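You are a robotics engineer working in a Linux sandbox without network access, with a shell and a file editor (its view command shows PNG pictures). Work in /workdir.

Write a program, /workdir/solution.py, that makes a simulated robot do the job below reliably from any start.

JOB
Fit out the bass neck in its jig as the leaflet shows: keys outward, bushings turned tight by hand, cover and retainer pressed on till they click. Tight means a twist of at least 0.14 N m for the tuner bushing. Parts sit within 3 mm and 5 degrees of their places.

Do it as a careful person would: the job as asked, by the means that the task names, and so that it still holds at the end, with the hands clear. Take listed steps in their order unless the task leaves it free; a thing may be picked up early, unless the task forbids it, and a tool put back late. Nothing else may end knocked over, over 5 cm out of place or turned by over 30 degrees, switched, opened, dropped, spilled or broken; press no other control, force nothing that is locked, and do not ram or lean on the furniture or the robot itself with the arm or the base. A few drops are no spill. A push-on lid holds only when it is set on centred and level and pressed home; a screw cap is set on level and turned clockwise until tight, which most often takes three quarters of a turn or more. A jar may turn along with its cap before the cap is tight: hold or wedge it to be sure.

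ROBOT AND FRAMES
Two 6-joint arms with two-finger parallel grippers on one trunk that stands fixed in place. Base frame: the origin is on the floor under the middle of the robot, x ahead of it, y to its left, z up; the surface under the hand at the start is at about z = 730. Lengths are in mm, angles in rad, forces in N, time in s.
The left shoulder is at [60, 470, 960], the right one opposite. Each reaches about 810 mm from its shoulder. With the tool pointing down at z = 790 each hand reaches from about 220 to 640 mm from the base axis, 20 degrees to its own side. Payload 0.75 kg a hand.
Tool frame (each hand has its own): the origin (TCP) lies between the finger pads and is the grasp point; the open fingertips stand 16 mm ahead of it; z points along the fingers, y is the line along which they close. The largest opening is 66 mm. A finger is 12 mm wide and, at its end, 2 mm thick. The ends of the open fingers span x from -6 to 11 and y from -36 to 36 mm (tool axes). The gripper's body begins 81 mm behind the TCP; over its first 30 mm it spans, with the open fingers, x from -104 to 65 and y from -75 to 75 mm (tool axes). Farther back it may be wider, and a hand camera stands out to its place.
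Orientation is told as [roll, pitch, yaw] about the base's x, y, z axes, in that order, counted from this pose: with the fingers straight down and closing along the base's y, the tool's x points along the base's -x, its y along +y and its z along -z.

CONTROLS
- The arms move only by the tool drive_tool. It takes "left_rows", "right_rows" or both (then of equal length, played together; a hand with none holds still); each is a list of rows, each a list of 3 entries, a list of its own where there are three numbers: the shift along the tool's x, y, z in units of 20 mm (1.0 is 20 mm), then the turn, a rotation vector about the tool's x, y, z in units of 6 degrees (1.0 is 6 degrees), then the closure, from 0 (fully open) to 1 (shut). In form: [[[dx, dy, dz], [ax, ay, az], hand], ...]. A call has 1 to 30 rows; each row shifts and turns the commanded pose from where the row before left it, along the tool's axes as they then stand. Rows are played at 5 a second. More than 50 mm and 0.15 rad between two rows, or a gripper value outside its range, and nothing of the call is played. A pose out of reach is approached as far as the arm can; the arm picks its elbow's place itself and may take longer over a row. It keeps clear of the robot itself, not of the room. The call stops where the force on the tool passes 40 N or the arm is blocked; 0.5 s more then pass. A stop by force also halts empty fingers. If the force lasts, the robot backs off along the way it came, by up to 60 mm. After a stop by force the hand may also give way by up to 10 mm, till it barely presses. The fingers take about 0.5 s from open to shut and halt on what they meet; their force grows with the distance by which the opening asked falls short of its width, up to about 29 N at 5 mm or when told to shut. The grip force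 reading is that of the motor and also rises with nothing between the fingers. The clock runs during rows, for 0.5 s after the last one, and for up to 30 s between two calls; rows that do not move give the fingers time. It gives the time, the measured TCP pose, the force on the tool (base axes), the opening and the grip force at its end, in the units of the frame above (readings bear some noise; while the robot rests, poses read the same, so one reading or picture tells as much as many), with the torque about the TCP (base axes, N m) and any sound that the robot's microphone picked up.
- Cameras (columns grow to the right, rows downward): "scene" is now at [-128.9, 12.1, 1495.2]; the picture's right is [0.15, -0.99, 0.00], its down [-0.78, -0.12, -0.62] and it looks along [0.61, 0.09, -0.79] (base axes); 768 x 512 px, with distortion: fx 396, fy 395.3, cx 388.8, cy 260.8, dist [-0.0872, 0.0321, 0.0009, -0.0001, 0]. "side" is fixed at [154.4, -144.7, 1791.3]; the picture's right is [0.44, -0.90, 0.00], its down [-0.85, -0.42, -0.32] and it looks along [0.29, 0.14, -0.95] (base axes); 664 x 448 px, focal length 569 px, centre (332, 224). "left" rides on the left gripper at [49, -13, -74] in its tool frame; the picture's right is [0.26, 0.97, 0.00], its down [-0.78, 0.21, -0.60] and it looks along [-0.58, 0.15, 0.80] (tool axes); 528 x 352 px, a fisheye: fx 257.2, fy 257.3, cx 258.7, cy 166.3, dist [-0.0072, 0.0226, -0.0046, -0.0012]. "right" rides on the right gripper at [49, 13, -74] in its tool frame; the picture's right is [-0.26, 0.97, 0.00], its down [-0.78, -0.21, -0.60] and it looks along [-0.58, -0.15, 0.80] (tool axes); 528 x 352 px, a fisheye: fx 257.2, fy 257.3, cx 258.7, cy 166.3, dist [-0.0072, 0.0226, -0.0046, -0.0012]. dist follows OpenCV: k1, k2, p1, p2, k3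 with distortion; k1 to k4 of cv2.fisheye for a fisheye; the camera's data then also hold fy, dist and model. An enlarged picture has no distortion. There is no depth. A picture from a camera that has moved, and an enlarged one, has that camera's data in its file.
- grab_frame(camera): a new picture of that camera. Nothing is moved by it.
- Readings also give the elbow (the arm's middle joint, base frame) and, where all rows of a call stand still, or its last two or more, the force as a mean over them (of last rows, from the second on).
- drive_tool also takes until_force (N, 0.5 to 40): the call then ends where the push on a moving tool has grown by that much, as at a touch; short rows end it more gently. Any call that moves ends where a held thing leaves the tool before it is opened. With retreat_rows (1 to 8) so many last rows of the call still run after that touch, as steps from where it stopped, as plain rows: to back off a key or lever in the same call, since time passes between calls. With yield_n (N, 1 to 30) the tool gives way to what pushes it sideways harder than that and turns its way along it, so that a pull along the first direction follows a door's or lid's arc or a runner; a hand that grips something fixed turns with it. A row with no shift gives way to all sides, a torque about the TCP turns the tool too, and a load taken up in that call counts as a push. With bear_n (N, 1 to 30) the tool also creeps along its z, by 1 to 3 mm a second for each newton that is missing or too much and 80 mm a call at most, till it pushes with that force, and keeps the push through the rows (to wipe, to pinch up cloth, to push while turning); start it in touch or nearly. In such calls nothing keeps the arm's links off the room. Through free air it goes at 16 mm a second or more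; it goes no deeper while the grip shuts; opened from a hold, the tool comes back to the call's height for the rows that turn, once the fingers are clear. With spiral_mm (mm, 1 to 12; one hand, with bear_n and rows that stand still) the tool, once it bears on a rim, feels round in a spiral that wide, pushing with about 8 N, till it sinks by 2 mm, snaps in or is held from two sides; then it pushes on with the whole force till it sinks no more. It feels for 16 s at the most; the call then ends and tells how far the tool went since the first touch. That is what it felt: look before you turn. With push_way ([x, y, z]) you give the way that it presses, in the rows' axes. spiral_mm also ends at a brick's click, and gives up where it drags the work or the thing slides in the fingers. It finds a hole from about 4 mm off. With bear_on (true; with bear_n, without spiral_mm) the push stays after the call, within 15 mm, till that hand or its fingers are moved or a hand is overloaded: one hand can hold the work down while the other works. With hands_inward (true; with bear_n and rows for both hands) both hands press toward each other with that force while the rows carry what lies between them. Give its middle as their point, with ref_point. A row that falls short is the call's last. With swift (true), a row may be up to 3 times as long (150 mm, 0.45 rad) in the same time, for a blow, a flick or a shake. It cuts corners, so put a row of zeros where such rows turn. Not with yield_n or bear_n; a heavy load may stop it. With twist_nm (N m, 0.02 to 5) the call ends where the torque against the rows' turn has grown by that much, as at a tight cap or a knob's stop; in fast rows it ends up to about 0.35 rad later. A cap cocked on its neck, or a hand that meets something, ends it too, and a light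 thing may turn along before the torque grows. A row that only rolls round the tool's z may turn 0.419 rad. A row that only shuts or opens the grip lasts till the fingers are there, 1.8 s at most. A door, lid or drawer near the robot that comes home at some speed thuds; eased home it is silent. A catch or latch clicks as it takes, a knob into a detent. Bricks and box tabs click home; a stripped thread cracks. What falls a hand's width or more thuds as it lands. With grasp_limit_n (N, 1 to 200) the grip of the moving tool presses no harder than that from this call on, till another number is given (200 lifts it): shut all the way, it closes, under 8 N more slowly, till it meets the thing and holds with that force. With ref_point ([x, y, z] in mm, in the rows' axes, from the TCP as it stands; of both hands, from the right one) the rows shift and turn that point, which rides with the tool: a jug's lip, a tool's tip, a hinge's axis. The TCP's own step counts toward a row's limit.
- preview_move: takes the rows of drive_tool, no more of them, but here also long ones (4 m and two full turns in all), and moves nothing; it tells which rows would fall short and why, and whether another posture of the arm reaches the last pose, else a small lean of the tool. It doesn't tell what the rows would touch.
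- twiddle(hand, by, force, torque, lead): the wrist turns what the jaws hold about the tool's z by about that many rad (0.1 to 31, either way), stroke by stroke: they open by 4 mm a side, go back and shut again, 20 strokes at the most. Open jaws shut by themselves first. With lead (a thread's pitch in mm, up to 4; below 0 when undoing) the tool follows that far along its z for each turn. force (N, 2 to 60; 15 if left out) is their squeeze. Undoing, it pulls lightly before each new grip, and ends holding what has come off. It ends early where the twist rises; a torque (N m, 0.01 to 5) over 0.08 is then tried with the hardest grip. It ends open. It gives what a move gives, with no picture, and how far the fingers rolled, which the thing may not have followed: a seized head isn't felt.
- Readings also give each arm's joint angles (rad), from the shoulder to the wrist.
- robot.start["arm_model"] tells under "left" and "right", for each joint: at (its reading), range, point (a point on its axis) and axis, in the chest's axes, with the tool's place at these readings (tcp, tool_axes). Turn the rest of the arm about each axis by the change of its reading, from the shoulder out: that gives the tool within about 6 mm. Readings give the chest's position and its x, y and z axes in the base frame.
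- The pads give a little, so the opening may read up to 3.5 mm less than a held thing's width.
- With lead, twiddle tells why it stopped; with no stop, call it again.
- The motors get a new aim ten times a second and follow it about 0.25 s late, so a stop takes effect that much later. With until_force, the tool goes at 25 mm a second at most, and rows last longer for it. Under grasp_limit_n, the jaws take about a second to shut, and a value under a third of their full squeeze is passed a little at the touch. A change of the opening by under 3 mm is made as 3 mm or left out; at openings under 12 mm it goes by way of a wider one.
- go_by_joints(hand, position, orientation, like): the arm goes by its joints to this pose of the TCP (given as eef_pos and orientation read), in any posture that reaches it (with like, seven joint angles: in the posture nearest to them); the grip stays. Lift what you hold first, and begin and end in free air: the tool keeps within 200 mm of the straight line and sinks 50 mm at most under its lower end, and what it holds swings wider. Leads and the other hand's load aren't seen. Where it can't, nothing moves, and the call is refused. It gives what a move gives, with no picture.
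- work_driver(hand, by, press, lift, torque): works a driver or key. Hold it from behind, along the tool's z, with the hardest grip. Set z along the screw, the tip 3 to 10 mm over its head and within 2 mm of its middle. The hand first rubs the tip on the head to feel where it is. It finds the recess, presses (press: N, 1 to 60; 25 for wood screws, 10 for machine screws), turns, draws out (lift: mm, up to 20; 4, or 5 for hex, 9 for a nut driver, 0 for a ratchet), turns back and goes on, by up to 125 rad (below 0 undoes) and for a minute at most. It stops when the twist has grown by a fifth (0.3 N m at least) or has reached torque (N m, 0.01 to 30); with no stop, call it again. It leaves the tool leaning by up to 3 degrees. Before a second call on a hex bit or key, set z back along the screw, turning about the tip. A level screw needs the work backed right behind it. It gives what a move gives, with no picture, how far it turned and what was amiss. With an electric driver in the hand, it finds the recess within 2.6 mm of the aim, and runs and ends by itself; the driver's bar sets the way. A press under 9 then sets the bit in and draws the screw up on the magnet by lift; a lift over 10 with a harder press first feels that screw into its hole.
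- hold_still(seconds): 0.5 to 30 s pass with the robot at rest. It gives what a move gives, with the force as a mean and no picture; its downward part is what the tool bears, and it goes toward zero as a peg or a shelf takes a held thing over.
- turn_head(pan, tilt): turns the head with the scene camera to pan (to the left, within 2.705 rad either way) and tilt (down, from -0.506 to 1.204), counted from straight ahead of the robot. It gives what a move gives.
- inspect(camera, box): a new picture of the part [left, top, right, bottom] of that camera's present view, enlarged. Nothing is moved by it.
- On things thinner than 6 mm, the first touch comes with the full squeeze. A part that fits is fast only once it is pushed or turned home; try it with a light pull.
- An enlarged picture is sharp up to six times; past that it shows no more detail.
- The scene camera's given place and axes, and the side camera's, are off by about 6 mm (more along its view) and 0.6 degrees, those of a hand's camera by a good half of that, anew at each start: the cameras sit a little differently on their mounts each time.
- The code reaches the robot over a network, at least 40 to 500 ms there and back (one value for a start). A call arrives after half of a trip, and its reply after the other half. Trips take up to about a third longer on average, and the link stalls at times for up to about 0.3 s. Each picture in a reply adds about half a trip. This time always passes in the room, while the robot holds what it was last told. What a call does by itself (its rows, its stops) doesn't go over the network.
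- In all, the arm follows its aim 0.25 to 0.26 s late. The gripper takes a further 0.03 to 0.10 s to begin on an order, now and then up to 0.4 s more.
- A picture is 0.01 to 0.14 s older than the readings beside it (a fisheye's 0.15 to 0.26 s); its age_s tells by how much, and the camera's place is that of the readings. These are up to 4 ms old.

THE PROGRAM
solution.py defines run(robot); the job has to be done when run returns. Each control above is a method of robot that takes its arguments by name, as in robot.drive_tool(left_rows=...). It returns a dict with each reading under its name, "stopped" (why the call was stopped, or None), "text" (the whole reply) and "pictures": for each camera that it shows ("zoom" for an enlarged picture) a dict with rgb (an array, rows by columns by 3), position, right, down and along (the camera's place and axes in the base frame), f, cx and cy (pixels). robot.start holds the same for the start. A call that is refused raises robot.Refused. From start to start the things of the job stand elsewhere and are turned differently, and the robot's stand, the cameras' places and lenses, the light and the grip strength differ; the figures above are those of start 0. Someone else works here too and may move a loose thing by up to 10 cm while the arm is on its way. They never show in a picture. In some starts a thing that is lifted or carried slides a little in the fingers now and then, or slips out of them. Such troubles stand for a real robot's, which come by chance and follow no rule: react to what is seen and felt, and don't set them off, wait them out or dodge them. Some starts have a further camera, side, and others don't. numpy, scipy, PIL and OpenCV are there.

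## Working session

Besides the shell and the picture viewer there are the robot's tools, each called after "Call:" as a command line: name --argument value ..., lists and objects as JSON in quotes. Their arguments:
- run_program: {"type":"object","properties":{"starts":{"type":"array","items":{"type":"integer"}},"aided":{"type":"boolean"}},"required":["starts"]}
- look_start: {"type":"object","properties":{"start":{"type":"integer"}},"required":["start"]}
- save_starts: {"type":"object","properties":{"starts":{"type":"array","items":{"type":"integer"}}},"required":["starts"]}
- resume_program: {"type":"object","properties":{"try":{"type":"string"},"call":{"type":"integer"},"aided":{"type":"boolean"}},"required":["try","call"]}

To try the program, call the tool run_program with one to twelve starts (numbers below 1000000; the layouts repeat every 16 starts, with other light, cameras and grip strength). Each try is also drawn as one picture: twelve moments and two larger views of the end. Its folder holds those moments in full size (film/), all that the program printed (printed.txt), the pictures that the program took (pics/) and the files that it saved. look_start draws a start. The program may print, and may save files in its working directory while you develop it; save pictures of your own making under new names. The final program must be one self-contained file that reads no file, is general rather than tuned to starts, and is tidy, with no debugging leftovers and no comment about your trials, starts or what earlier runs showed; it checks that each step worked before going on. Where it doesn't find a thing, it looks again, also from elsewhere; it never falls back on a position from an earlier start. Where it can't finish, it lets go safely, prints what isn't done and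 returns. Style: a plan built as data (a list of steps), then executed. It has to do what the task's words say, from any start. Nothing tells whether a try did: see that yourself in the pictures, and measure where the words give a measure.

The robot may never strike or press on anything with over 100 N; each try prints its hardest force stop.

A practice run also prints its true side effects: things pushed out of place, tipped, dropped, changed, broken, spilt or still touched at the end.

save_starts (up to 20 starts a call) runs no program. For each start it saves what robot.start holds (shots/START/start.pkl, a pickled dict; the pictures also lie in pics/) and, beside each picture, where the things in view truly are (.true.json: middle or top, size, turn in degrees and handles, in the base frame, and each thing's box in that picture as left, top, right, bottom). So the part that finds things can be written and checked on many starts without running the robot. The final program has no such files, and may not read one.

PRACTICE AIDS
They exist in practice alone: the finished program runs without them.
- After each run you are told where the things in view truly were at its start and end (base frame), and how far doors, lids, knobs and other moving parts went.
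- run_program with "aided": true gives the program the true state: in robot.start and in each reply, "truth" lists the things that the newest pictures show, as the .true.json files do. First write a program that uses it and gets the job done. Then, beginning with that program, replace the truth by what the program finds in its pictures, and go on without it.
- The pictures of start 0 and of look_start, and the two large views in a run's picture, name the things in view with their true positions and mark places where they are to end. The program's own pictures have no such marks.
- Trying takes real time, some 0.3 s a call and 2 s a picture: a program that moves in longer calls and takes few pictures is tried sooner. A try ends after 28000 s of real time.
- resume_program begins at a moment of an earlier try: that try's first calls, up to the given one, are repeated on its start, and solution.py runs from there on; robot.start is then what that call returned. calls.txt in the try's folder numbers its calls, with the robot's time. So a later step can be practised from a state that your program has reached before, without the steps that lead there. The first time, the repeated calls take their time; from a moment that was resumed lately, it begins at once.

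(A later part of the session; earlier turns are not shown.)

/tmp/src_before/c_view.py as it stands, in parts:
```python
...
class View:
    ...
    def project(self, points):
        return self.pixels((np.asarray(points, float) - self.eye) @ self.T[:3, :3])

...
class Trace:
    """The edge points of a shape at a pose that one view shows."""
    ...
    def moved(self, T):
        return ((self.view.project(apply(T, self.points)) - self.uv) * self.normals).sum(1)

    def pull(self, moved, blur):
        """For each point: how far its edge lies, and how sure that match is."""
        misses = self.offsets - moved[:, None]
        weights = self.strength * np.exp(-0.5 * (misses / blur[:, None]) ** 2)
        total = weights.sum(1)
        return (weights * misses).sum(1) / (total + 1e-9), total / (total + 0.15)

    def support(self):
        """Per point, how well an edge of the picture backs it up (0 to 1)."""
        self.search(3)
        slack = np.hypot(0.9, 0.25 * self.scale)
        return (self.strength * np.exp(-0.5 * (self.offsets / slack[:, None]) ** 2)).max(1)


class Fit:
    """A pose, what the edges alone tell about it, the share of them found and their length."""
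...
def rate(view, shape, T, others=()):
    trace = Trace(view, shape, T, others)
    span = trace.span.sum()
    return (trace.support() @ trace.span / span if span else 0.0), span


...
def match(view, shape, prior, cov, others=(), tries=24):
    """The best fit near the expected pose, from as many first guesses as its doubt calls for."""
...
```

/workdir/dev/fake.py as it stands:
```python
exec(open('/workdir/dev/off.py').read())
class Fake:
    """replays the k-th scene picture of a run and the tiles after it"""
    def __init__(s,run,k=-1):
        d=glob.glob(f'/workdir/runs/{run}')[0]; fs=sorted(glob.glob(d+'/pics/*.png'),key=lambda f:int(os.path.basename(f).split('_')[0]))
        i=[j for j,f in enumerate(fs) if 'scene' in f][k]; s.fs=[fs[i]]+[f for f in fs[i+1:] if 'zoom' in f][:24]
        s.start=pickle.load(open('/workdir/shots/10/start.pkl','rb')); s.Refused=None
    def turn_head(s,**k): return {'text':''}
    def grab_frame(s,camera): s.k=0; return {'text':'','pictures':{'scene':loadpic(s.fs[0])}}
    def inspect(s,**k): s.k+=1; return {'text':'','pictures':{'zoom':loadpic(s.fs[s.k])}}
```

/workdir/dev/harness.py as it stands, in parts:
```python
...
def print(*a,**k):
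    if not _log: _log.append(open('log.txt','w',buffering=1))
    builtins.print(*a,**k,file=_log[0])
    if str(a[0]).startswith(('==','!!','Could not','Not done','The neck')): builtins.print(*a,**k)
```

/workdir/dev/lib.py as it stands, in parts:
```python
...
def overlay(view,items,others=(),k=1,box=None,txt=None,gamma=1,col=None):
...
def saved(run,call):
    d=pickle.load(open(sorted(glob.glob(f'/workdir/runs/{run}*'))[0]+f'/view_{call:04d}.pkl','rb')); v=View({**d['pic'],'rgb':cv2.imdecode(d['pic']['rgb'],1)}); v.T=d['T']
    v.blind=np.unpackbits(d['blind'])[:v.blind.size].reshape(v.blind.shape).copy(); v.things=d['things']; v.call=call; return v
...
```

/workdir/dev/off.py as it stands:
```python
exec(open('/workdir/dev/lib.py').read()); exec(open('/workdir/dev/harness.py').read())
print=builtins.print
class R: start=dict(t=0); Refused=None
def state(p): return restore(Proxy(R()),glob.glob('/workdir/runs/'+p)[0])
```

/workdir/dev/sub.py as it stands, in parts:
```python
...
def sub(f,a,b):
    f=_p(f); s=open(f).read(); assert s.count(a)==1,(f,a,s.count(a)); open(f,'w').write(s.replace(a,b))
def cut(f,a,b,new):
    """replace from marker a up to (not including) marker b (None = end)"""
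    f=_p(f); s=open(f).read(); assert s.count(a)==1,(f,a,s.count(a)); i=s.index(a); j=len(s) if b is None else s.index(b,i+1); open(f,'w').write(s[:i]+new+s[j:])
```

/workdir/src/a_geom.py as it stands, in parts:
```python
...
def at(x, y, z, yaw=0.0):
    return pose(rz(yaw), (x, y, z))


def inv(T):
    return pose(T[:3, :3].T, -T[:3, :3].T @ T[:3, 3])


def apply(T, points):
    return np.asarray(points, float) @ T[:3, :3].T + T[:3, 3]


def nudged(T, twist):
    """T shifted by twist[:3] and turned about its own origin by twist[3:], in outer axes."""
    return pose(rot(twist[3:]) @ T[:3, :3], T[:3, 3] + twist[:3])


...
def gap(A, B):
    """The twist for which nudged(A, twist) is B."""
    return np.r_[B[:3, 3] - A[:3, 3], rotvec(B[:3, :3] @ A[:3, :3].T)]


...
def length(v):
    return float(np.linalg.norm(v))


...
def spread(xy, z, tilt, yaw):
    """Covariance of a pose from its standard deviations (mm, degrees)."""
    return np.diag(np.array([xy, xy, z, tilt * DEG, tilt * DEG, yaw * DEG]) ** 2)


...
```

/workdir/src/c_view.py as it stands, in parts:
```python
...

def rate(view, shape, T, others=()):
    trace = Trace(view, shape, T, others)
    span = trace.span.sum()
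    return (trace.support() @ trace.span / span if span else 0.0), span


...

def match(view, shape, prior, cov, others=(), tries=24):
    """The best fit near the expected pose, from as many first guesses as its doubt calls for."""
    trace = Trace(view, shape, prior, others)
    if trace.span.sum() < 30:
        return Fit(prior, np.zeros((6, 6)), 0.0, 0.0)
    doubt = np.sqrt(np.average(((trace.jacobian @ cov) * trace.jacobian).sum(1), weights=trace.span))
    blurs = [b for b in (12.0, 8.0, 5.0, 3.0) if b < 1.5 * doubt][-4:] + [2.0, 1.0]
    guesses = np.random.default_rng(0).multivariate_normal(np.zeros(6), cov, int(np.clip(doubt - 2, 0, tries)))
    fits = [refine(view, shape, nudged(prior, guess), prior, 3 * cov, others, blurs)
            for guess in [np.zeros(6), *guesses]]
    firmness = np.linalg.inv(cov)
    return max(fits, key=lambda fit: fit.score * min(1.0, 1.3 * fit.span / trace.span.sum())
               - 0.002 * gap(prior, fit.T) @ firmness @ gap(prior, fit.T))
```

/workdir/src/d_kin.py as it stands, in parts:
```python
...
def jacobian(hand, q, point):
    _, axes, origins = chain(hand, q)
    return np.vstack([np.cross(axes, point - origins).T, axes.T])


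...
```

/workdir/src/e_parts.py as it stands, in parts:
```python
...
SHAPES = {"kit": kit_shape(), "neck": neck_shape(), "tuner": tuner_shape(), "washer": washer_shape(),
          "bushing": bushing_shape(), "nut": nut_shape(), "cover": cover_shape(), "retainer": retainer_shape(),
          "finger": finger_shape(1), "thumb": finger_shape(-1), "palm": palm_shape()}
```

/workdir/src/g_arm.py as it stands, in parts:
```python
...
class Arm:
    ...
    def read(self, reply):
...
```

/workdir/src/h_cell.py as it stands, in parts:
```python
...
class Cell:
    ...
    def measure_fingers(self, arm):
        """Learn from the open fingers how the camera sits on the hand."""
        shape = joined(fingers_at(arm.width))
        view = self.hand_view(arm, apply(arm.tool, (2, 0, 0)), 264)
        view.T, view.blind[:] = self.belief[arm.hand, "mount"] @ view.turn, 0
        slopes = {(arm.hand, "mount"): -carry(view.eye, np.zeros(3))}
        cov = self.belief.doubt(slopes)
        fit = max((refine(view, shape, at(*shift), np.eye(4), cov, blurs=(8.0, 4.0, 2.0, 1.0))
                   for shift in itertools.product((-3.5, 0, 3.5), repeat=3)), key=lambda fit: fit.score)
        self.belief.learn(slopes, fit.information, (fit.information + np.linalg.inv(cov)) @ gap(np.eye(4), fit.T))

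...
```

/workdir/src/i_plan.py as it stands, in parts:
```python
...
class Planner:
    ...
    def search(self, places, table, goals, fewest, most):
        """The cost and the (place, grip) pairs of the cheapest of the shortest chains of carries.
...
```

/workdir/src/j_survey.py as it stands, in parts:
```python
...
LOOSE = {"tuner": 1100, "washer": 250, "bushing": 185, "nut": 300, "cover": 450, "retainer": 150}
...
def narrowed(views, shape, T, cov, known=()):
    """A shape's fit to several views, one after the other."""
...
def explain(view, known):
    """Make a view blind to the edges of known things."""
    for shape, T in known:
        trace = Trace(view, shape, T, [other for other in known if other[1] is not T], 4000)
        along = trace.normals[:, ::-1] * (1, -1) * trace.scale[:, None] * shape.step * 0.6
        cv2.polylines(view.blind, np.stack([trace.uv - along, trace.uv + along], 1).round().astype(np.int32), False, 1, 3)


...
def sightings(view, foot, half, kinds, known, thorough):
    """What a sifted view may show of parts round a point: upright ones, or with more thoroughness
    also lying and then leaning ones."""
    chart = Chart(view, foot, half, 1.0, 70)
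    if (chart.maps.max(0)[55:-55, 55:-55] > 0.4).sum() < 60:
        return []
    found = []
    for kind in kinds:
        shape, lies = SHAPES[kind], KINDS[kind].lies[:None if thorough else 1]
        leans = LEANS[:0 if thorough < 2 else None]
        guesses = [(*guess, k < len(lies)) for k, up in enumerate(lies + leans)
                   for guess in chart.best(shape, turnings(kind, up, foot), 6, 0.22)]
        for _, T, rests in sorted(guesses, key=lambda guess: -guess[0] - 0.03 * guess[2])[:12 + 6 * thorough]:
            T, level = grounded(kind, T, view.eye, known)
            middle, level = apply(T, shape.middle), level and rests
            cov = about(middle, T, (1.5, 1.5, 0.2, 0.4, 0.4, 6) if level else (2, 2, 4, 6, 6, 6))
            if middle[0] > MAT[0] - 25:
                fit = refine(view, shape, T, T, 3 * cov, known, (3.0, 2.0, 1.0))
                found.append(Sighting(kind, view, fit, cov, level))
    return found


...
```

```bash
cd /workdir; cat dev/lib.py dev/sub.py dev/mk; grep -h "examine.*calls 4" runs/051_*/log.txt | wc -l; for r in runs/051_*; do grep "examine \(cover\|retainer\|bushing\).*calls 4" $r/log.txt | sed "s|^|$(basename $r) |" | sed 's/array//g' | cut -c1-190; done
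```

```text
import glob, pickle, json, time, os, sys
for _f in sorted(glob.glob('/workdir/src/[a-z]_*.py')): exec(compile(open(_f).read(),_f,'exec'))
exec(open('/workdir/dev/plot.py').read())
np.set_printoptions(precision=2,suppress=True,linewidth=200)
def loadpic(f):
    p=json.load(open(f[:-4]+'.json')); p['rgb']=cv2.imread(f)[...,::-1].copy(); return p
def overlay(view,items,others=(),k=1,box=None,txt=None,gamma=1,col=None):
    im=view.rgb[...,::-1].copy()
    if gamma!=1: im=(255*(im/255)**gamma).astype(np.uint8)
    x0=y0=0
    if box is not None:
        x0,y0,x1,y1=[int(b) for b in box]; x0=max(x0,0);y0=max(y0,0); im=im[y0:y1,x0:x1]
    if k!=1: im=cv2.resize(im,None,fx=k,fy=k,interpolation=cv2.INTER_CUBIC)
    for shape,T in items:
        t=Trace(view,shape,T,others,most=3000)
        if not len(t.uv): continue
        s=t.support()
        for u,q in zip(t.uv,s):
            p=((u-(x0,y0)+.5)*k-.5)*16
            cv2.circle(im,(int(p[0]),int(p[1])),10,col or ((255,255,0) if q>.4 else (0,0,255)),-1,cv2.LINE_AA,4)
    if txt: cv2.putText(im,txt,(5,15),0,.5,(0,255,255))
    return im
def bundle(build,par,free,shots,blurs=(4,3,2,1.5,1,1),sig=3.0,verbose=True,shared=None):
    """build(par)->Shape with a fixed row topology (use RAW rows). shots: list of dict(view,T,cov,others)."""
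    par=dict(par); par0=dict(par)
    for s in shots: s.setdefault('prior',s['T'].copy())
    class Fixed:
        counts=None
    orig=Shape.line
    def make(p,record):
        if record: Fixed.counts=[]
        it=iter(Fixed.counts)
        def line(self,a,b,face,other,smooth=False,weight=1.0,bright=0):
            a,b=np.asarray(a,float),np.asarray(b,float); size=length(b-a)
            if record: n=max(1,int(round(size/self.step))); Fixed.counts.append(n)
            else: n=next(it)
            for k in range(n): self.rows.append(np.r_[a+(b-a)*(k+.5)/n,(b-a)/size,face,other,smooth,weight*size/n,bright])
            return self
        Shape.line=line; done=Shape.done
        raw=[]
        def d(self): raw.append(np.array(self.rows)[:,:3]); return done(self) if record else self
        Shape.done=d
        try: S=build(p)
        finally: Shape.line=orig; Shape.done=done
        return S,raw[-1]
    from scipy.spatial import cKDTree
    n=len(free)
    for blur in blurs:
        S,raw=make(par,True); tree=cKDTree(raw)
        dP=np.stack([(make({**par,k:par[k]+.01},False)[1]-raw)/.01 for k in free],-1) if n else np.zeros(raw.shape+(0,))
        trs=[]
        for s in shots:
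            for v in s.get('views',[s.get('view')]):
                t=Trace(v,S,s['T'],s.get('others',()),most=1500).search(2.5*blur+2)
                if not len(t.uv): continue
                idx=tree.query(t.points)[1]
                Jp=np.einsum('ni,nik->nk',t.jacobian[:,:3]@s['T'][:3,:3],dP[idx]); trs.append(([id(x) for x in shots].index(id(s)),t,Jp))
        m=0 if shared is None else len(shared); N=n+6*len(shots)+m; x=np.zeros(N)
        for _ in range(6):
            H=np.zeros((N,N)); b=np.zeros(N)
            H[:n,:n]+=np.eye(n)/sig**2; b[:n]+=(np.array([par0[k]-par[k] for k in free])-x[:n])/sig**2
            for j,s in enumerate(shots):
                sl=slice(n+6*j,n+6*j+6); F=np.linalg.inv(s['cov']); ix=np.r_[n+6*j+np.arange(6),N-m+np.arange(m)]; A=np.c_[np.eye(6),-s['G']] if m else np.eye(6)
                H[np.ix_(ix,ix)]+=A.T@F@A; b[ix]+=A.T@F@(gap(s['T'],s['prior'])-A@x[ix])
            if m: H[N-m:,N-m:]+=np.diag(1/shared**2); b[N-m:]-=x[N-m:]/shared**2
            for j,t,Jp in trs:
                ix=np.r_[np.arange(n),n+6*j+np.arange(6)]; J=np.c_[Jp,t.jacobian]
                miss,sure=t.pull(J@x[ix],np.hypot(blur,.15*t.scale)); w=sure*t.span/12/(.15*blur**2+(.1*t.scale)**2)
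                H[np.ix_(ix,ix)]+=J.T@(J*w[:,None]); b[ix]+=J.T@(w*miss)
            x+=np.linalg.solve(H,b)
        for i,k in enumerate(free): par[k]+=x[i]
        for j,s in enumerate(shots): s['T']=nudged(s['T'],x[n+6*j:n+6*j+6])
    sd=np.sqrt(np.diag(np.linalg.inv(H)))
    if verbose: print(' '.join(f'{k}={par[k]:.2f}±{sd[i]:.2f}' for i,k in enumerate(free)))
    return par,build(par)
def ortho(view,T,x0,x1,y0,y1,z,k,step=10,gamma=1):
    Xs,Ys=np.meshgrid(x1-(np.arange((x1-x0)*k)+.5)/k,y1-(np.arange((y1-y0)*k)+.5)/k,indexing='ij')
    uv=view.project(apply(T,np.stack([Xs,Ys,Xs*0+z],-1))).astype(np.float32)
    a=cv2.remap(view.rgb,uv[...,0],uv[...,1],cv2.INTER_CUBIC)[...,::-1].copy()
    if gamma!=1: a=(255*(a/255)**gamma).astype(np.uint8)
    for x in range(x0,x1+1,step): cv2.putText(a,str(x),(2,int((x1-x)*k)+4),0,.35,(0,255,255))
    for y in range(y0,y1+1,step): cv2.putText(a,str(y),(int((y1-y)*k)-14,12),0,.3,(0,255,255))
    for x in range(x0,x1+1,step):
        for y in range(y0,y1+1,step): cv2.circle(a,(int((y1-y)*k),int((x1-x)*k)),1,(0,0,255),-1)
    return a
def ray(view,uv):
    from scipy.optimize import least_squares
    r=least_squares(lambda a: view.pixels(np.r_[a,1.])-uv,np.zeros(2)); return view.T[:3,:3]@unit(np.r_[r.x,1])
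def crop(view,box,k,gamma=1,step=20):
    x0,y0,x1,y1=box; im=view.rgb[y0:y1,x0:x1,::-1]; im=(255*(im/255)**gamma).astype(np.uint8)
    im=cv2.resize(im,None,fx=k,fy=k,interpolation=cv2.INTER_CUBIC)
    xs=range(-(-x0//step)*step,x1,step); ys=range(-(-y0//step)*step,y1,step)
    for x in xs: cv2.putText(im,str(x),(int((x-x0+.5)*k)-10,12),0,.35,(0,255,255))
    for y in ys: cv2.putText(im,str(y),(2,int((y-y0+.5)*k)+4),0,.35,(0,255,255))
    for x in xs:
        for y in ys: cv2.circle(im,(int((x-x0+.5)*k),int((y-y0+.5)*k)),1,(0,0,255),-1)
    return im
def triangulate(obs):
    A=np.zeros((3,3)); b=np.zeros(3); R=[]
    for v,uv in obs:
        d=ray(v,np.array(uv,float)); M=np.eye(3)-np.outer(d,d); A+=M; b+=M@v.eye; R.append((M,v.eye))
    p=np.linalg.solve(A,b); return p,[round(length(M@(p-e)),2) for M,e in R]
def saved(run,call):
    d=pickle.load(open(sorted(glob.glob(f'/workdir/runs/{run}*'))[0]+f'/view_{call:04d}.pkl','rb')); v=View({**d['pic'],'rgb':cv2.imdecode(d['pic']['rgb'],1)}); v.T=d['T']
    v.blind=np.unpackbits(d['blind'])[:v.blind.size].reshape(v.blind.shape).copy(); v.things=d['things']; v.call=call; return v
def saved_all(run,a=0,b=9999): return [saved(run,c) for c in sorted(int(f[-8:-4]) for f in glob.glob(sorted(glob.glob(f'/workdir/runs/{run}*'))[0]+'/view_*.pkl')) if a<=c<=b]
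def _p(f): return '/workdir/'+(f if '.' in f else f'src/{f}.py')
def sub(f,a,b):
    f=_p(f); s=open(f).read(); assert s.count(a)==1,(f,a,s.count(a)); open(f,'w').write(s.replace(a,b))
def cut(f,a,b,new):
    """replace from marker a up to (not including) marker b (None = end)"""
    f=_p(f); s=open(f).read(); assert s.count(a)==1,(f,a,s.count(a)); i=s.index(a); j=len(s) if b is None else s.index(b,i+1); open(f,'w').write(s[:i]+new+s[j:])
#!/bin/bash
# mk EXPERIMENT.py : solution.py = sources + harness + experiment
cd /workdir; { for f in src/[a-y]_*.py dev/harness.py "$@"; do cat $f; echo; echo; done; } > solution.py; python -c "import ast;ast.parse(open('/workdir/solution.py').read())"
61
051_start0 [111] examine cover [  -2. -501.  -10.] -> [('cover', ([  20.1, -500.3,   -8. ]), 'up', ([0.65, 0.02, 0.76]), 65)] ['cover:0.76/259 d[-0.35 0.21 -0.01 | 0.1 0.1 2.8]'] calls 4 cpu
051_start1 [66] examine cover [ -47. -462.   -0.] -> [('cover', ([ -46.8, -461.1,    0.6]), 'up', ([ 0., -0.,  1.]), -83)] ['cover:0.78/377'] calls 4 cpu 5.5
051_start11 [117] examine cover [-62. 311. -11.] -> [('nut', ([-89.1, 285.2,  -7.6]), 'up', ([ 0.  ,  1.  , -0.05]), 90)] ['nut:0.68/281'] calls 4 cpu 20.6
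051_start11 [121] examine bushing [  41. -377.   -0.] -> [('bushing', ([  40.3, -377. ,    0. ]), 'up', ([-0.  ,  0.01,  1.  ]), 18)] ['bushing:0.78/549'] calls 4 cpu 0.8
051_start11 [191] examine retainer [ 161. -392.   -0.] -> [('bushing', ([ 151.9, -392. ,    0.1]), 'up', ([-0.  ,  0.01,  1.  ]), 29)] ['bushing:0.71/462'] calls 4 cpu 26.5
051_start11 [201] examine retainer [ 72. 233.   0.] -> [('washer', ([ 71.7, 229.9,   8.5]), 'up', ([0.01, 0.01, 1.  ]), 2)] ['washer:0.70/410'] calls 4 cpu 20.4
051_start11 [205] examine retainer [70. 65.  0.] -> [('washer', ([71.8, 62. ,  8.4]), 'up', ([ 0.02, -0.01,  1.  ]), -2)] ['washer:0.61/402'] calls 4 cpu 19.9
051_start11 [211] examine bushing [ 108. -448.   -0.] -> [('bushing', ([ 107.9, -448.2,    0.3]), 'up', ([ 0., -0.,  1.]), 29)] ['bushing:0.75/555'] calls 4 cpu 0.9
051_start11 [227] examine cover [-89. 531. -10.] -> [] ['nut:0.29/240!'] calls 4 cpu 29.3
051_start11 [329] examine retainer [ 161. -392.   -0.] -> [('bushing', ([ 151.8, -392.1,    0.1]), 'up', ([-0.  ,  0.01,  1.  ]), 30)] ['bushing:0.71/488'] calls 4 cpu 19.8
051_start11 [339] examine retainer [ 69. 176.   0.] -> [('washer', ([ 71.8, 174. ,   8.5]), 'up', ([ 0.02, -0.  ,  1.  ]), 4)] ['washer:0.66/402'] calls 4 cpu 19.4
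051_start11 [343] examine retainer [69. 63.  0.] -> [('washer', ([71.8, 62. ,  8.4]), 'up', ([ 0.02, -0.01,  1.  ]), 3)] ['washer:0.59/396'] calls 4 cpu 19.1
051_start11 [347] examine bushing [ 108. -448.   -0.] -> [('bushing', ([ 107.9, -448.3,    0.3]), 'up', ([ 0., -0.,  1.]), 29)] ['bushing:0.76/545'] calls 4 cpu 0.6
051_start11 [361] examine bushing [ 240. -392.   -0.] -> [('bushing', ([ 239.6, -392.4,    0.5]), 'up', ([ 0.01, -0.01,  1.  ]), 29)] ['bushing:0.73/545'] calls 4 cpu 0.6
051_start11 [367] examine cover [  -4. -419.   -0.] -> [('cover', ([  -3.9, -419.3,    0.4]), 'up', ([0.  , 0.01, 1.  ]), -63)] ['cover:0.70/387'] calls 4 cpu 6.0
051_start11 [469] examine retainer [ 161. -392.   -0.] -> [('bushing', ([ 151.9, -392. ,    0.1]), 'up', ([0.  , 0.01, 1.  ]), 29)] ['bushing:0.71/460'] calls 4 cpu 20.7
051_start11 [479] examine retainer [ 75. 230.   0.] -> [('washer', ([ 71.7, 230. ,   8.4]), 'up', ([0.02, 0.01, 1.  ]), -2)] ['washer:0.73/406'] calls 4 cpu 21.2
051_start11 [483] examine retainer [-81. 371. -10.] -> [] ['neck:0.86/732'] calls 4 cpu 20.7
051_start11 [487] examine bushing [ 108. -448.   -0.] -> [('bushing', ([ 107.9, -448.3,    0.3]), 'up', ([ 0., -0.,  1.]), 29)] ['bushing:0.76/551'] calls 4 cpu 0.8
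051_start11 [505] examine bushing [ 240. -392.   -0.] -> [('bushing', ([ 239.9, -392.4,    0.5]), 'up', ([ 0.01, -0.01,  1.  ]), 29)] ['bushing:0.74/546'] calls 4 cpu 1.0
051_start11 [607] examine retainer [ 207. -440.   -0.] -> [('bushing', ([ 205.4, -441.9,    0.3]), 'up', ([-0., -0.,  1.]), 24)] ['bushing:0.70/494'] calls 4 cpu 25.2
051_start11 [611] examine retainer [ 248. -390.    0.] -> [('bushing', ([ 240.2, -392. ,    0.1]), 'up', ([ 0.02, -0.01,  1.  ]), 29)] ['bushing:0.73/521'] calls 4 cpu 26.6
051_start11 [621] examine retainer [258. 308.   0.] -> [('tuner', ([254.1, 303.3,   0.8]), 'up', ([-0.01,  0.  ,  1.  ]), 87)] ['tuner:0.67/835 d[-0.16 -0.53 0.66 | -0.2 0.1 0.2]'] calls 4 c
051_start11 [625] examine retainer [219. 253.  15.] -> [] ['kit:0.72/731'] calls 4 cpu 39.3
051_start11 [629] examine retainer [70. 65.  0.] -> [('washer', ([71.8, 62. ,  8.4]), 'up', ([ 0.02, -0.01,  1.  ]), 2)] ['washer:0.60/402 d[-0.15 -0.13 0.00 | -0.0 0.0 1.7]'] calls 4 cpu 32
051_start11 [633] examine bushing [ 108. -448.   -0.] -> [('bushing', ([ 108. , -448.2,    0.3]), 'up', ([ 0., -0.,  1.]), 29)] ['bushing:0.75/550'] calls 4 cpu 0.9
051_start12 [66] examine cover [  13. -500.  -10.] -> [('cover', ([  13.1, -498.9,   -7.9]), 'up', ([0.02, 0.22, 0.98]), 0)] ['cover:0.76/333'] calls 4 cpu 5.9
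051_start13 [66] examine cover [  -4. -504.  -10.] -> [('cover', ([  -6.1, -498.4,   -8.1]), 'up', ([0.2 , 0.19, 0.96]), 39)] ['cover:0.56/345'] calls 4 cpu 5.6
051_start13 [85] examine cover [  -6. -500.  -10.] -> [('nut', ([ -26.1, -518.5,   -7.2]), 'up', ([ 0.01,  1.  , -0.  ]), 91)] ['nut:0.48/428'] calls 4 cpu 35.0
051_start13 [125] examine bushing [  86. -374.   -0.] -> [('bushing', ([  85.4, -374.3,    0.1]), 'up', ([-0., -0.,  1.]), -5)] ['bushing:0.76/522'] calls 4 cpu 0.7
051_start13 [177] examine cover [-89. 515. -10.] -> [] [] calls 4 cpu 15.7
051_start13 [199] examine cover [ -88. -499.  -10.] -> [('nut', ([ -83.1, -483.2,    2.7]), 'up', ([-0.02,  0.29, -0.96]), 83)] ['nut:0.42/216 d[-0.96 -0.75 -1.88 | -0.2 -0.6 0.4]'] calls 4 
051_start13 [203] examine cover [ -16. -445.   -0.] -> [] ['neck:0.90/585'] calls 4 cpu 28.0
051_start13 [207] examine cover [ 120. -499.  -11.] -> [('nut', ([ 148.5, -498.3,   -3.4]), 'up', ([0.01, 0.98, 0.21]), -179)] ['nut:0.61/295 d[0.44 0.29 0.77 | 7.2 -0.0 -0.2]'] calls 4 cpu 
051_start13 [224] examine cover [  -8. -122.   16.] -> [('cover', ([  -8.8, -124.4,   19.1]), 'up', ([-0.56, -0.09,  0.82]), 81)] ['cover:0.40/151 d[0.43 0.27 -0.49 | -2.3 0.8 0.1]'] calls 4
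051_start13 [240] examine cover [  -7. -116.   27.] -> [('cover', ([  -8. , -128.3,   21.8]), 'up', ([-0.74, -0.11,  0.67]), 82)] ['cover:0.51/206 d[0.32 0.45 -0.53 | 0.5 0.1 -0.0]'] calls 4
051_start14 [75] examine cover [  22. -503.  -10.] -> [('cover', ([  20.4, -523.9,   -8.1]), 'up', ([ 0.62, -0.01,  0.78]), 18)] ['cover:0.74/350'] calls 4 cpu 5.8
051_start14 [101] examine cover [  65. -141.   -0.] -> [('nut', ([  88.1, -156.6,    3.1]), 'up', ([-0.02,  0.6 ,  0.8 ]), 87)] ['nut:0.55/199'] calls 4 cpu 31.2
051_start15 [66] examine cover [ -53. -501.  -11.] -> [('cover', ([ -51.7, -498.6,   -5.6]), 'up', ([-0.32, -0.07,  0.94]), -148)] ['cover:0.52/328 d[0.23 1.11 0.06 | 1.8 -1.0 3.0]'] calls 4
051_start5 [66] examine cover [ -27. -494.   -6.] -> [('cover', ([ -30.8, -489.7,    0.8]), 'up', ([ 0.03, -0.01,  1.  ]), 55)] ['cover:0.66/365'] calls 4 cpu 5.7
051_start6 [66] examine cover [ -57. -425.   -1.] -> [] ['cover:0.39/390!'] calls 4 cpu 5.8
051_start6 [98] examine cover [ -57. -425.   -0.] -> [('cover', ([ -58. , -422.4,   -0.8]), 'up', ([ 0.28, -0.04,  0.96]), 130)] ['cover:0.46/394 d[-0.27 -0.12 0.18 | -0.4 0.5 1.9]'] calls 4
051_start7 [66] examine cover [  16. -495.    0.] -> [('cover', ([  23.6, -494.8,   -4.7]), 'up', ([-0.04, -0.64,  0.77]), 173)] ['cover:0.67/389 d[0.01 -0.16 -1.24 | -3.0 -0.4 0.1]'] calls 
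051_start7 [76] examine cover [  23. -498.  -10.] -> [('cover', ([  31.7, -510.4,   -9.4]), 'up', ([-0.02, -0.  ,  1.  ]), 178)] ['cover:0.68/288'] calls 4 cpu 6.9
051_start8 [104] examine cover [ -31. -466.   -0.] -> [('cover', ([ -30.2, -464.7,    0. ]), 'up', ([ 0.01, -0.01,  1.  ]), 91)] ['cover:0.75/396'] calls 4 cpu 1.6
051_start9 [66] examine cover [  -9. -483.    1.] -> [('cover', ([  -8.1, -482.7,    0.8]), 'up', ([-0.04,  0.01,  1.  ]), -174)] ['cover:0.72/345'] calls 4 cpu 5.8
```

```bash
cd /workdir; cat > /tmp/w3.py <<'E'
exec(open('/workdir/dev/lib.py').read())
def joint(views, shape, T, cov, others=(), blurs=(6.0, 4.0, 2.5, 1.5), noise=0.12):
    prior, firmness = T, np.linalg.inv(cov)
    for blur in blurs:
        traces = [t for t in (Trace(view, shape, T, others).search(2.5 * blur + 2) for view in views) if len(t.uv)]
        for _ in range(4):
            information, drive = firmness.copy(), firmness @ gap(T, prior)
            for trace in traces:
                miss, sure = trace.pull(trace.moved(T), np.hypot(blur, 0.2 * trace.scale))
                weight = sure * trace.span / 12 / (0.15 * blur ** 2 + (noise * trace.scale) ** 2)
                information += trace.jacobian.T @ (trace.jacobian * weight[:, None])
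                drive += trace.jacobian.T @ (weight * miss)
            T = nudged(T, 1.3 * np.linalg.solve(information, drive))
    return T
cases=[('051_start6',(64,66),(-57,-425,-1)),('051_start6',(96,98),(-57,-425,-1)),('051_start15',(64,66),(-53,-501,-11)),('051_start13',(64,66),(-4,-504,-10)),('051_start7',(64,66),(16,-495,0)),('051_start5',(64,66),(-27,-494,-6)),('051_start14',(73,75),(22,-503,-10))]
ims=[]
for run,cs,foot in cases[int(sys.argv[1])::2]:
    vs=[saved(run+'$'[:0] if 0 else run,c) for c in cs]; known=[(SHAPES[k],T) for k,T,sure,f in vs[0].things if sure or k not in LOOSE]
    for v in vs: explain(v,known)
    seen=sorted([o for v in vs for o in sightings(v,np.array(foot,float),(25,25),['cover'],known,2)],key=lambda o:-o.worth)
    for name,f in (('old',lambda o:narrowed(vs,o.shape,o.T,o.cov,known)),
                   ('rev',lambda o:narrowed(vs[::-1] if o.view is vs[0] else vs,o.shape,o.T,o.cov,known)),
                   ('joint',lambda o:narrowed(vs,o.shape,joint(vs,o.shape,o.T,3*o.cov,known),spread(.4,.4,1,1),known)),
                   ('joint10',lambda o:narrowed(vs,o.shape,joint(vs,o.shape,o.T,6*o.cov,known,(12,8,5,3,1.5)),spread(.4,.4,1,1),known))):
        t0=time.time(); fits=sorted([(f(o),k) for k,o in enumerate(seen[:24])],key=lambda x:-(x[0].score-.25)*x[0].span)
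        print(run,name,'%.1fs'%(time.time()-t0),*[f'#{k} {F.T[:3,3].round(1)} {F.T[2,:3].round(2)} {F.score:.2f}/{F.span:.0f} |' for F,k in fits[:2]],[k for F,k in fits if F.score>fits[0][0].score-.04])
E
python /tmp/w3.py 0 > /tmp/o0 2>&1 & python /tmp/w3.py 1 > /tmp/o1 2>&1; wait; cat /tmp/o0 /tmp/o1
```

```text
051_start6 old 5.4s #22 [ -58.  -422.2   -0.9] [ 0.33 -0.04  0.94] 0.63/754 | #18 [ -57.9 -422.2   -0.9] [ 0.33 -0.04  0.94] 0.63/754 | [22, 18, 17]
051_start6 rev 7.6s #2 [ -56.9 -424.9    0.4] [-0.01 -0.    1.  ] 0.76/679 | #10 [ -56.9 -424.9    0.4] [-0.01 -0.    1.  ] 0.75/679 | [2, 10, 1, 14, 9, 6, 11, 4, 8, 12, 16, 0, 7, 13, 20]
051_start6 joint 2.0s #18 [ -57.  -424.8    0.5] [ 0.   -0.01  1.  ] 0.75/681 | #14 [ -57.  -424.8    0.5] [-0.   -0.01  1.  ] 0.75/681 | [18, 14, 17, 16, 9, 8, 2, 1, 22, 6, 10, 21, 7, 0, 4, 11, 3, 12, 19]
051_start6 joint10 2.5s #0 [ -57.  -424.9    0.5] [-0. -0.  1.] 0.75/682 | #8 [ -57.  -424.9    0.5] [-0. -0.  1.] 0.75/683 | [0, 8, 21, 19, 10, 11, 6, 17, 2, 14, 9, 4, 16, 3, 1, 18, 22, 12, 7]
051_start15 old 4.4s #21 [ -52.9 -501.4   -5.5] [-0.17  0.04  0.98] 0.61/716 | #0 [ -52.2 -500.2   -5.7] [-0.23 -0.05  0.97] 0.59/721 | [21, 0, 6, 18, 3, 13, 12, 11, 7]
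051_start15 rev 8.0s #10 [ -51.9 -498.6   -6.7] [-0.34 -0.2   0.92] 0.73/691 | #12 [ -51.9 -498.5   -6.7] [-0.35 -0.2   0.92] 0.73/690 | [10, 12, 6, 4, 5, 17, 1, 11, 0, 9, 3, 7]
051_start15 joint 1.9s #8 [ -51.7 -498.5   -6.7] [-0.36 -0.2   0.91] 0.72/686 | #16 [ -51.7 -498.5   -6.7] [-0.35 -0.2   0.91] 0.71/690 | [8, 16, 18, 0, 19, 14, 1, 5, 10, 9, 4, 7, 3, 11, 6, 12]
051_start15 joint10 2.5s #18 [ -51.7 -498.5   -6.7] [-0.36 -0.2   0.91] 0.73/688 | #14 [ -51.7 -498.5   -6.8] [-0.35 -0.2   0.91] 0.73/675 | [18, 14, 7, 11, 6, 12, 8, 16, 5, 4, 0, 1, 10, 3, 9, 19, 22]
051_start7 old 6.3s #1 [  23.5 -494.7   -3.3] [-0.03 -0.68  0.73] 0.66/601 | #7 [  23.7 -494.6   -3.4] [-0.04 -0.68  0.73] 0.65/600 | [1, 7, 11, 3, 6, 0, 4, 5]
051_start7 rev 6.7s #1 [  23.5 -494.7   -3.3] [-0.03 -0.68  0.73] 0.66/601 | #3 [  23.5 -494.7   -3.4] [-0.02 -0.68  0.74] 0.65/600 | [1, 3, 6, 0, 4, 5]
051_start7 joint 1.9s #3 [  23.6 -494.5   -3.6] [-0.01 -0.66  0.75] 0.62/648 | #8 [  23.7 -494.5   -3.8] [-0.01 -0.65  0.76] 0.61/652 | [3, 8, 2, 7, 1, 4, 5, 6, 0]
051_start7 joint10 2.2s #2 [  23.7 -494.7   -3.4] [-0.04 -0.68  0.73] 0.64/606 | #5 [  23.7 -494.7   -3.5] [-0.03 -0.68  0.74] 0.64/602 | [2, 5, 6, 0, 11, 1, 7, 4, 3, 8]
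051_start14 old 3.3s #17 [  20.3 -524.1   -8.2] [ 0.61 -0.01  0.79] 0.80/763 | #9 [  20.4 -524.    -8.1] [ 0.62 -0.01  0.78] 0.80/762 | [17, 9, 0, 4, 5, 10, 11]
051_start14 rev 4.6s #17 [  20.3 -524.1   -8.2] [ 0.61 -0.01  0.79] 0.80/763 | #2 [  20.2 -524.1   -8. ] [ 0.61 -0.01  0.79] 0.80/761 | [17, 2, 1, 5, 3, 9, 7, 13, 4, 0, 10, 11, 8, 14, 16]
051_start14 joint 1.4s #17 [  20.3 -524.1   -8.2] [ 0.61 -0.01  0.79] 0.80/763 | #13 [  20.3 -524.1   -8.1] [ 0.61 -0.01  0.79] 0.79/763 | [17, 13, 8, 1, 4, 16, 5, 15, 7, 3, 2, 9, 10, 11, 14, 0]
051_start14 joint10 1.7s #13 [  20.3 -524.1   -8.1] [ 0.61 -0.01  0.79] 0.80/763 | #2 [  20.3 -524.1   -8.2] [ 0.61 -0.01  0.79] 0.79/763 | [13, 2, 15, 1, 7, 8, 14, 3, 10, 16, 4, 5, 11, 17, 0, 9]
051_start6 old 5.4s #4 [ -57.3 -423.6   -0.3] [ 0.13 -0.04  0.99] 0.61/673 | #6 [ -57.6 -422.8   -0.6] [ 0.22 -0.06  0.97] 0.57/684 | [4]
051_start6 rev 7.9s #0 [ -56.9 -424.9    0.4] [-0. -0.  1.] 0.75/678 | #3 [ -56.9 -424.9    0.4] [-0. -0.  1.] 0.75/678 | [0, 3, 6, 12, 17, 2, 10, 11, 14, 9, 8, 18, 1, 7]
051_start6 joint 1.9s #23 [ -57.1 -424.6    0.5] [ 0.02 -0.01  1.  ] 0.74/741 | #22 [ -57.1 -424.6    0.5] [ 0.03 -0.02  1.  ] 0.73/745 | [23, 22, 16, 8, 9, 1, 14, 3, 18, 6, 4, 2, 12, 7, 10, 11, 0, 21]
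051_start6 joint10 2.5s #0 [ -57.  -424.8    0.5] [-0. -0.  1.] 0.75/680 | #6 [ -57.  -424.8    0.5] [-0. -0.  1.] 0.75/680 | [0, 6, 2, 18, 1, 16, 3, 9, 4, 12, 11, 23, 7, 22, 21, 10, 8, 14]
051_start13 old 5.5s #1 [  -6.  -498.7   -8. ] [0.2  0.18 0.96] 0.67/714 | #22 [  -5.8 -498.6   -7.8] [0.22 0.17 0.96] 0.67/711 | [1, 22, 12, 0, 8, 15, 14, 17, 6, 4, 23, 16, 21, 11, 5, 18, 13]
051_start13 rev 7.8s #22 [  -5.8 -498.6   -7.8] [0.22 0.17 0.96] 0.67/711 | #10 [  -5.8 -498.6   -7.9] [0.23 0.17 0.96] 0.67/708 | [22, 10, 15, 17, 23, 16, 21, 18, 2, 20, 1, 5, 3, 0, 8]
051_start13 joint 1.8s #22 [  -5.9 -498.6   -7.9] [0.22 0.17 0.96] 0.66/713 | #10 [  -5.8 -498.6   -7.9] [0.22 0.17 0.96] 0.66/712 | [22, 10, 14, 8, 12, 6, 4, 3, 11, 0, 13, 5, 19, 9, 2]
051_start13 joint10 2.3s #10 [  -5.8 -498.6   -7.9] [0.22 0.17 0.96] 0.65/712 | #19 [  -5.8 -498.6   -7.9] [0.22 0.17 0.96] 0.65/712 | [10, 19, 20, 14, 9, 0, 2, 5, 4, 3, 1]
051_start5 old 5.0s #21 [ -30.8 -489.9    0.9] [ 0.02 -0.02  1.  ] 0.68/698 | #8 [ -30.8 -489.9    0.9] [ 0.03 -0.01  1.  ] 0.68/698 | [21, 8, 7, 16, 17, 10, 9, 4, 3, 2, 6, 1, 20, 23, 5, 12, 0, 13, 19]
051_start5 rev 8.0s #16 [ -30.6 -489.6    0.7] [ 0.03 -0.01  1.  ] 0.69/698 | #19 [ -30.7 -489.6    0.6] [ 0.03 -0.01  1.  ] 0.69/691 | [16, 19, 20, 13, 8, 7, 12, 10, 9, 5, 0, 6, 4, 21, 17, 23, 3, 2, 1]
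051_start5 joint 1.9s #13 [ -30.6 -489.6    0.7] [ 0.04 -0.01  1.  ] 0.68/698 | #4 [ -30.6 -489.6    0.7] [ 0.04 -0.01  1.  ] 0.68/698 | [13, 4, 7, 8, 19, 12, 5, 0, 10, 16, 20, 23, 3, 1, 21, 17, 2, 9, 6]
051_start5 joint10 2.3s #15 [ -30.6 -489.7    0.8] [ 0.05 -0.02  1.  ] 0.68/694 | #10 [ -30.6 -489.6    0.7] [ 0.04 -0.01  1.  ] 0.68/696 | [15, 10, 14, 6, 20, 8, 19, 16, 9, 4, 13, 3, 17, 1, 23, 7, 12, 21, 5, 0, 2]
```

```bash
cd /workdir; for r in runs/051_* runs/048_*; do echo $r $(stat -c %y $r/state_0.pkl $r/log.txt | cut -c12-19) $(tail -1 $r/calls.txt | cut -c1-30); done; ls runs/051_start11 | head -30
```

```text
runs/051_start0 09:44:34 09:47:25 141 332.9 s inspect
runs/051_start1 09:44:00 09:45:40 93 193.5 s inspect
runs/051_start11 09:44:28 10:10:45 641 1832.0 s drive_tool
runs/051_start12 09:44:25 09:45:44 92 197.2 s inspect
runs/051_start13 09:43:47 09:54:55 240 692.2 s inspect
runs/051_start14 09:44:16 09:49:11 153 346.8 s inspect
runs/051_start15 09:44:47 09:46:03 81 162.7 s inspect
runs/051_start5 09:44:33 09:45:36 78 164.5 s inspect
runs/051_start6 09:44:53 09:48:11 110 224.8 s inspect
runs/051_start7 09:44:33 09:47:11 116 227.1 s inspect
runs/051_start8 09:44:34 09:47:31 117 270.5 s inspect
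runs/051_start9 09:44:51 09:45:59 76 158.4 s inspect
runs/048_start11 07:43:53 07:52:04 318 659.3 s inspect
runs/048_start12 07:43:40 08:14:48 898 2187.4 s go_by_joints
runs/048_start7 07:43:50 07:44:39 100 201.7 s go_by_joints
runs/048_start8 07:43:52 08:17:43 880 2148.1 s go_by_joints
calls.txt
film
film.png
joints.pkl
log.txt
ov_0032.jpg
ov_0034.jpg
ov_0036.jpg
ov_0038.jpg
ov_0040.jpg
ov_0042.jpg
ov_0044.jpg
ov_0050.jpg
ov_0052.jpg
ov_0054.jpg
ov_0056.jpg
ov_0058.jpg
ov_0060.jpg
ov_0062.jpg
ov_0064.jpg
ov_0066.jpg
ov_0070.jpg
ov_0074.jpg
ov_0076.jpg
ov_0083.jpg
ov_0085.jpg
ov_0115.jpg
ov_0117.jpg
ov_0121.jpg
ov_0123.jpg
```

```bash
cd /workdir; dev/lg 051_start11 62 112 | cut -c1-220 | head -60
```

```text
[62] look r kit:0.95/1870
[62] t=114.5 survey cpu 47 neck [0.12 -0.07 0.00 | 0.0 0.0 -0.0]
tuner 231*@(245,109,0) 227*@(245,233,0) 214*@(340,231,-0) 213*@(333,124,-0) 186*@(261,324,2)
washer 193*@(72,6,8) 182*@(72,62,8) 177*@(72,118,8) 154*@(72,230,8) 152*@(72,174,8)
bushing 262*@(41,-377,-0) 197*@(108,-448,-0) 195*@(205,-442,-0) 150*@(240,-392,-0) 115*@(152,-392,-0)
nut 246*@(-60,-431,3) 20@(105,83,-0)
cover 146*@(-4,-420,-0) 33@(-64,301,-9)t14
retainer 50*@(25,-516,0)
#### retainer call 62 t 114.5
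[64] look r kit:0.96/249
[64] examine retainer [25. -516. 0.] -> [('retainer', ([30.2, -519.6, 8.4]), 'up', ([0., 0., -1.]), 99)] ['retainer:0.72/249'] calls 2 cpu 0.5
[64] t=117.9 plan retainer right final=False from [30. -520. 8.] to [143. -69. 20.] tilt -40 50 st [385, 527] w=16 d=3.0 poor=False cpu 0.9
[66] look r retainer:0.74/344
[69] settle 3x [-0.08 -0.74 0.78]
[70] look r retainer:0.73/403
[71] push [-1.58 -0.57 1.32] F [-2.4 -2.7 8.2] w 35.5 Mz 0.10
[72] grip 0 -> 14.3 33.1
[73] move [-0.37 0.12 -0.56] F [5.1 0.3 -1.5]
[74] look r retainer:0.74/324
[76] look r kit:0.85/237 retainer:0.66/325
[77] move [1.1 0.39 1.41] F [0.9 0.5 -0.2]
[78] grip 23 -> 23.3 0.0
[79] move [0.58 -0.42 -2.29] F [1.9 2.4 -2.4]
[83] look l kit:0.91/659
[85] look l kit:0.90/397
[85] examine retainer [147. -60. 12.] -> [] ['nut:0.51/67!'] calls 6 cpu 33.4
```

```bash
cd /workdir; cat > /tmp/ed.py <<'E'
exec(open('/workdir/dev/sub.py').read())
cut('c_view','def rate(view','def match(','''def rate(traces):
    """The share of the traced edges that the pictures back up, and their length."""
    span = sum(trace.span.sum() for trace in traces)
    return (sum(trace.support() @ trace.span for trace in traces) / span if span else 0.0), span


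def refine(views, shape, T, prior, cov, others=(), blurs=(4.0, 2.0, 1.0), noise=0.12):
    """Draw a shape from the pose T onto the pictures' edges; prior and cov tell what is expected."""
    def traces():
        return [trace for trace in (Trace(view, shape, T, others) for view in views) if len(trace.uv)]

    firmness = np.linalg.inv(cov)
    for blur in blurs:
        searched = [trace.search(2.5 * blur + 2) for trace in traces()]
        for _ in range(4):
            information, drive = np.zeros((6, 6)), firmness @ gap(T, prior)
            for trace in searched:
                miss, sure = trace.pull(trace.moved(T), np.hypot(blur, 0.2 * trace.scale))
                weight = sure * trace.span / 12 / (0.15 * blur ** 2 + (noise * trace.scale) ** 2)
                information += trace.jacobian.T @ (trace.jacobian * weight[:, None])
                drive += trace.jacobian.T @ (weight * miss)
            T = nudged(T, 1.3 * np.linalg.solve(firmness + information, drive))
    return Fit(T, information, *rate(traces()))


''')
sub('c_view','fits = [refine(view, shape, nudged','fits = [refine([view], shape, nudged')
sub('h_cell','refine(view, shape, at(*shift)','refine([view], shape, at(*shift)')
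sub('j_survey','fit = refine(view, shape, T, T, 3 * cov','fit = refine([view], shape, T, T, 3 * cov')
E
python /tmp/ed.py; grep -n "rate(\|refine(" src/*.py dev/harness.py dev/lib.py dev/off.py dev/fake.py
cat > /tmp/w4.py <<'E'
exec(open('/workdir/dev/lib.py').read())
run,cs,foot='051_start11',(83,85),(147,-60,12)
vs=[saved(run,c) for c in cs]; known=[(SHAPES[k],T) for k,T,sure,f in vs[0].things if sure or k not in LOOSE]
for v in vs: explain(v,known)
seen=sorted([o for v in vs for o in sightings(v,np.array(foot,float),(25,25),['retainer'],known,2)],key=lambda o:-o.worth)
fits=sorted([narrowed(vs,o.shape,refine(vs,o.shape,o.T,o.T,6*o.cov,known,(12,8,5,3,1.5)).T,spread(.4,.4,1,1),known) for o in seen[:16]],key=lambda F:-(F.score-.25)*F.span)
for F in fits[:6]: print(F.T[:3,3].round(1),F.T[2,:3].round(2),round(F.score,2),round(F.span))
ims=[]
for v in vs:
    T=fits[0].T; u=v.project(apply(T,SHAPES['retainer'].middle)).astype(int); x0,y0=np.clip(u-70,0,528-140)
    ims+= [overlay(v,[],box=(x0,y0,x0+140,y0+140),k=2.5,gamma=.7),overlay(v,[(SHAPES['retainer'],T)],box=(x0,y0,x0+140,y0+140),k=2.5,gamma=.7)]
cv2.imwrite('/tmp/a.png',np.hstack(ims))
E
python /tmp/w4.py
```

```text
src/b_shape.py:64:        for k, side in enumerate(sides):
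src/c_view.py:138:def rate(traces):
src/c_view.py:144:def refine(views, shape, T, prior, cov, others=(), blurs=(4.0, 2.0, 1.0), noise=0.12):
src/c_view.py:160:    return Fit(T, information, *rate(traces()))
src/c_view.py:171:    fits = [refine([view], shape, nudged(prior, guess), prior, 3 * cov, others, blurs)
src/f_belief.py:24:        self.slots = {key: slice(6 * k, 6 * k + 6) for k, key in enumerate(self.slots)}
src/g_arm.py:193:                     for k, share in enumerate(shares)], wrench)
src/h_cell.py:254:        fit = max((refine([view], shape, at(*shift), np.eye(4), cov, blurs=(8.0, 4.0, 2.0, 1.0))
src/i_plan.py:189:            fresh = {(k % 2, *pair) for k, pair in enumerate(chain)} - checked
src/j_survey.py:147:        guesses = [(*guess, k < len(lies)) for k, up in enumerate(lies + leans)
src/j_survey.py:154:                fit = refine([view], shape, T, T, 3 * cov, known, (3.0, 2.0, 1.0))
dev/lib.py:62:            for j,s in enumerate(shots):
dev/lib.py:71:        for i,k in enumerate(free): par[k]+=x[i]
dev/lib.py:72:        for j,s in enumerate(shots): s['T']=nudged(s['T'],x[n+6*j:n+6*j+6])
dev/lib.py:74:    if verbose: print(' '.join(f'{k}={par[k]:.2f}±{sd[i]:.2f}' for i,k in enumerate(free)))
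dev/fake.py:6:        i=[j for j,f in enumerate(fs) if 'scene' in f][k]; s.fs=[fs[i]]+[f for f in fs[i+1:] if 'zoom' in f][:24]
[144.  -69.1  19.7] [ 1.   -0.    0.03] 0.45 494
[144.1 -69.1  19.7] [ 1.   -0.    0.03] 0.45 493
[156.8 -44.2  10.7] [-0.78 -0.46  0.41] 0.22 450
[156.8 -44.   11. ] [-0.91 -0.12  0.4 ] 0.22 456
[159.  -50.6   9. ] [ 0.49 -0.73  0.49] 0.18 406
[158.9 -49.9   9.3] [-0.07  0.87  0.48] 0.18 405
```

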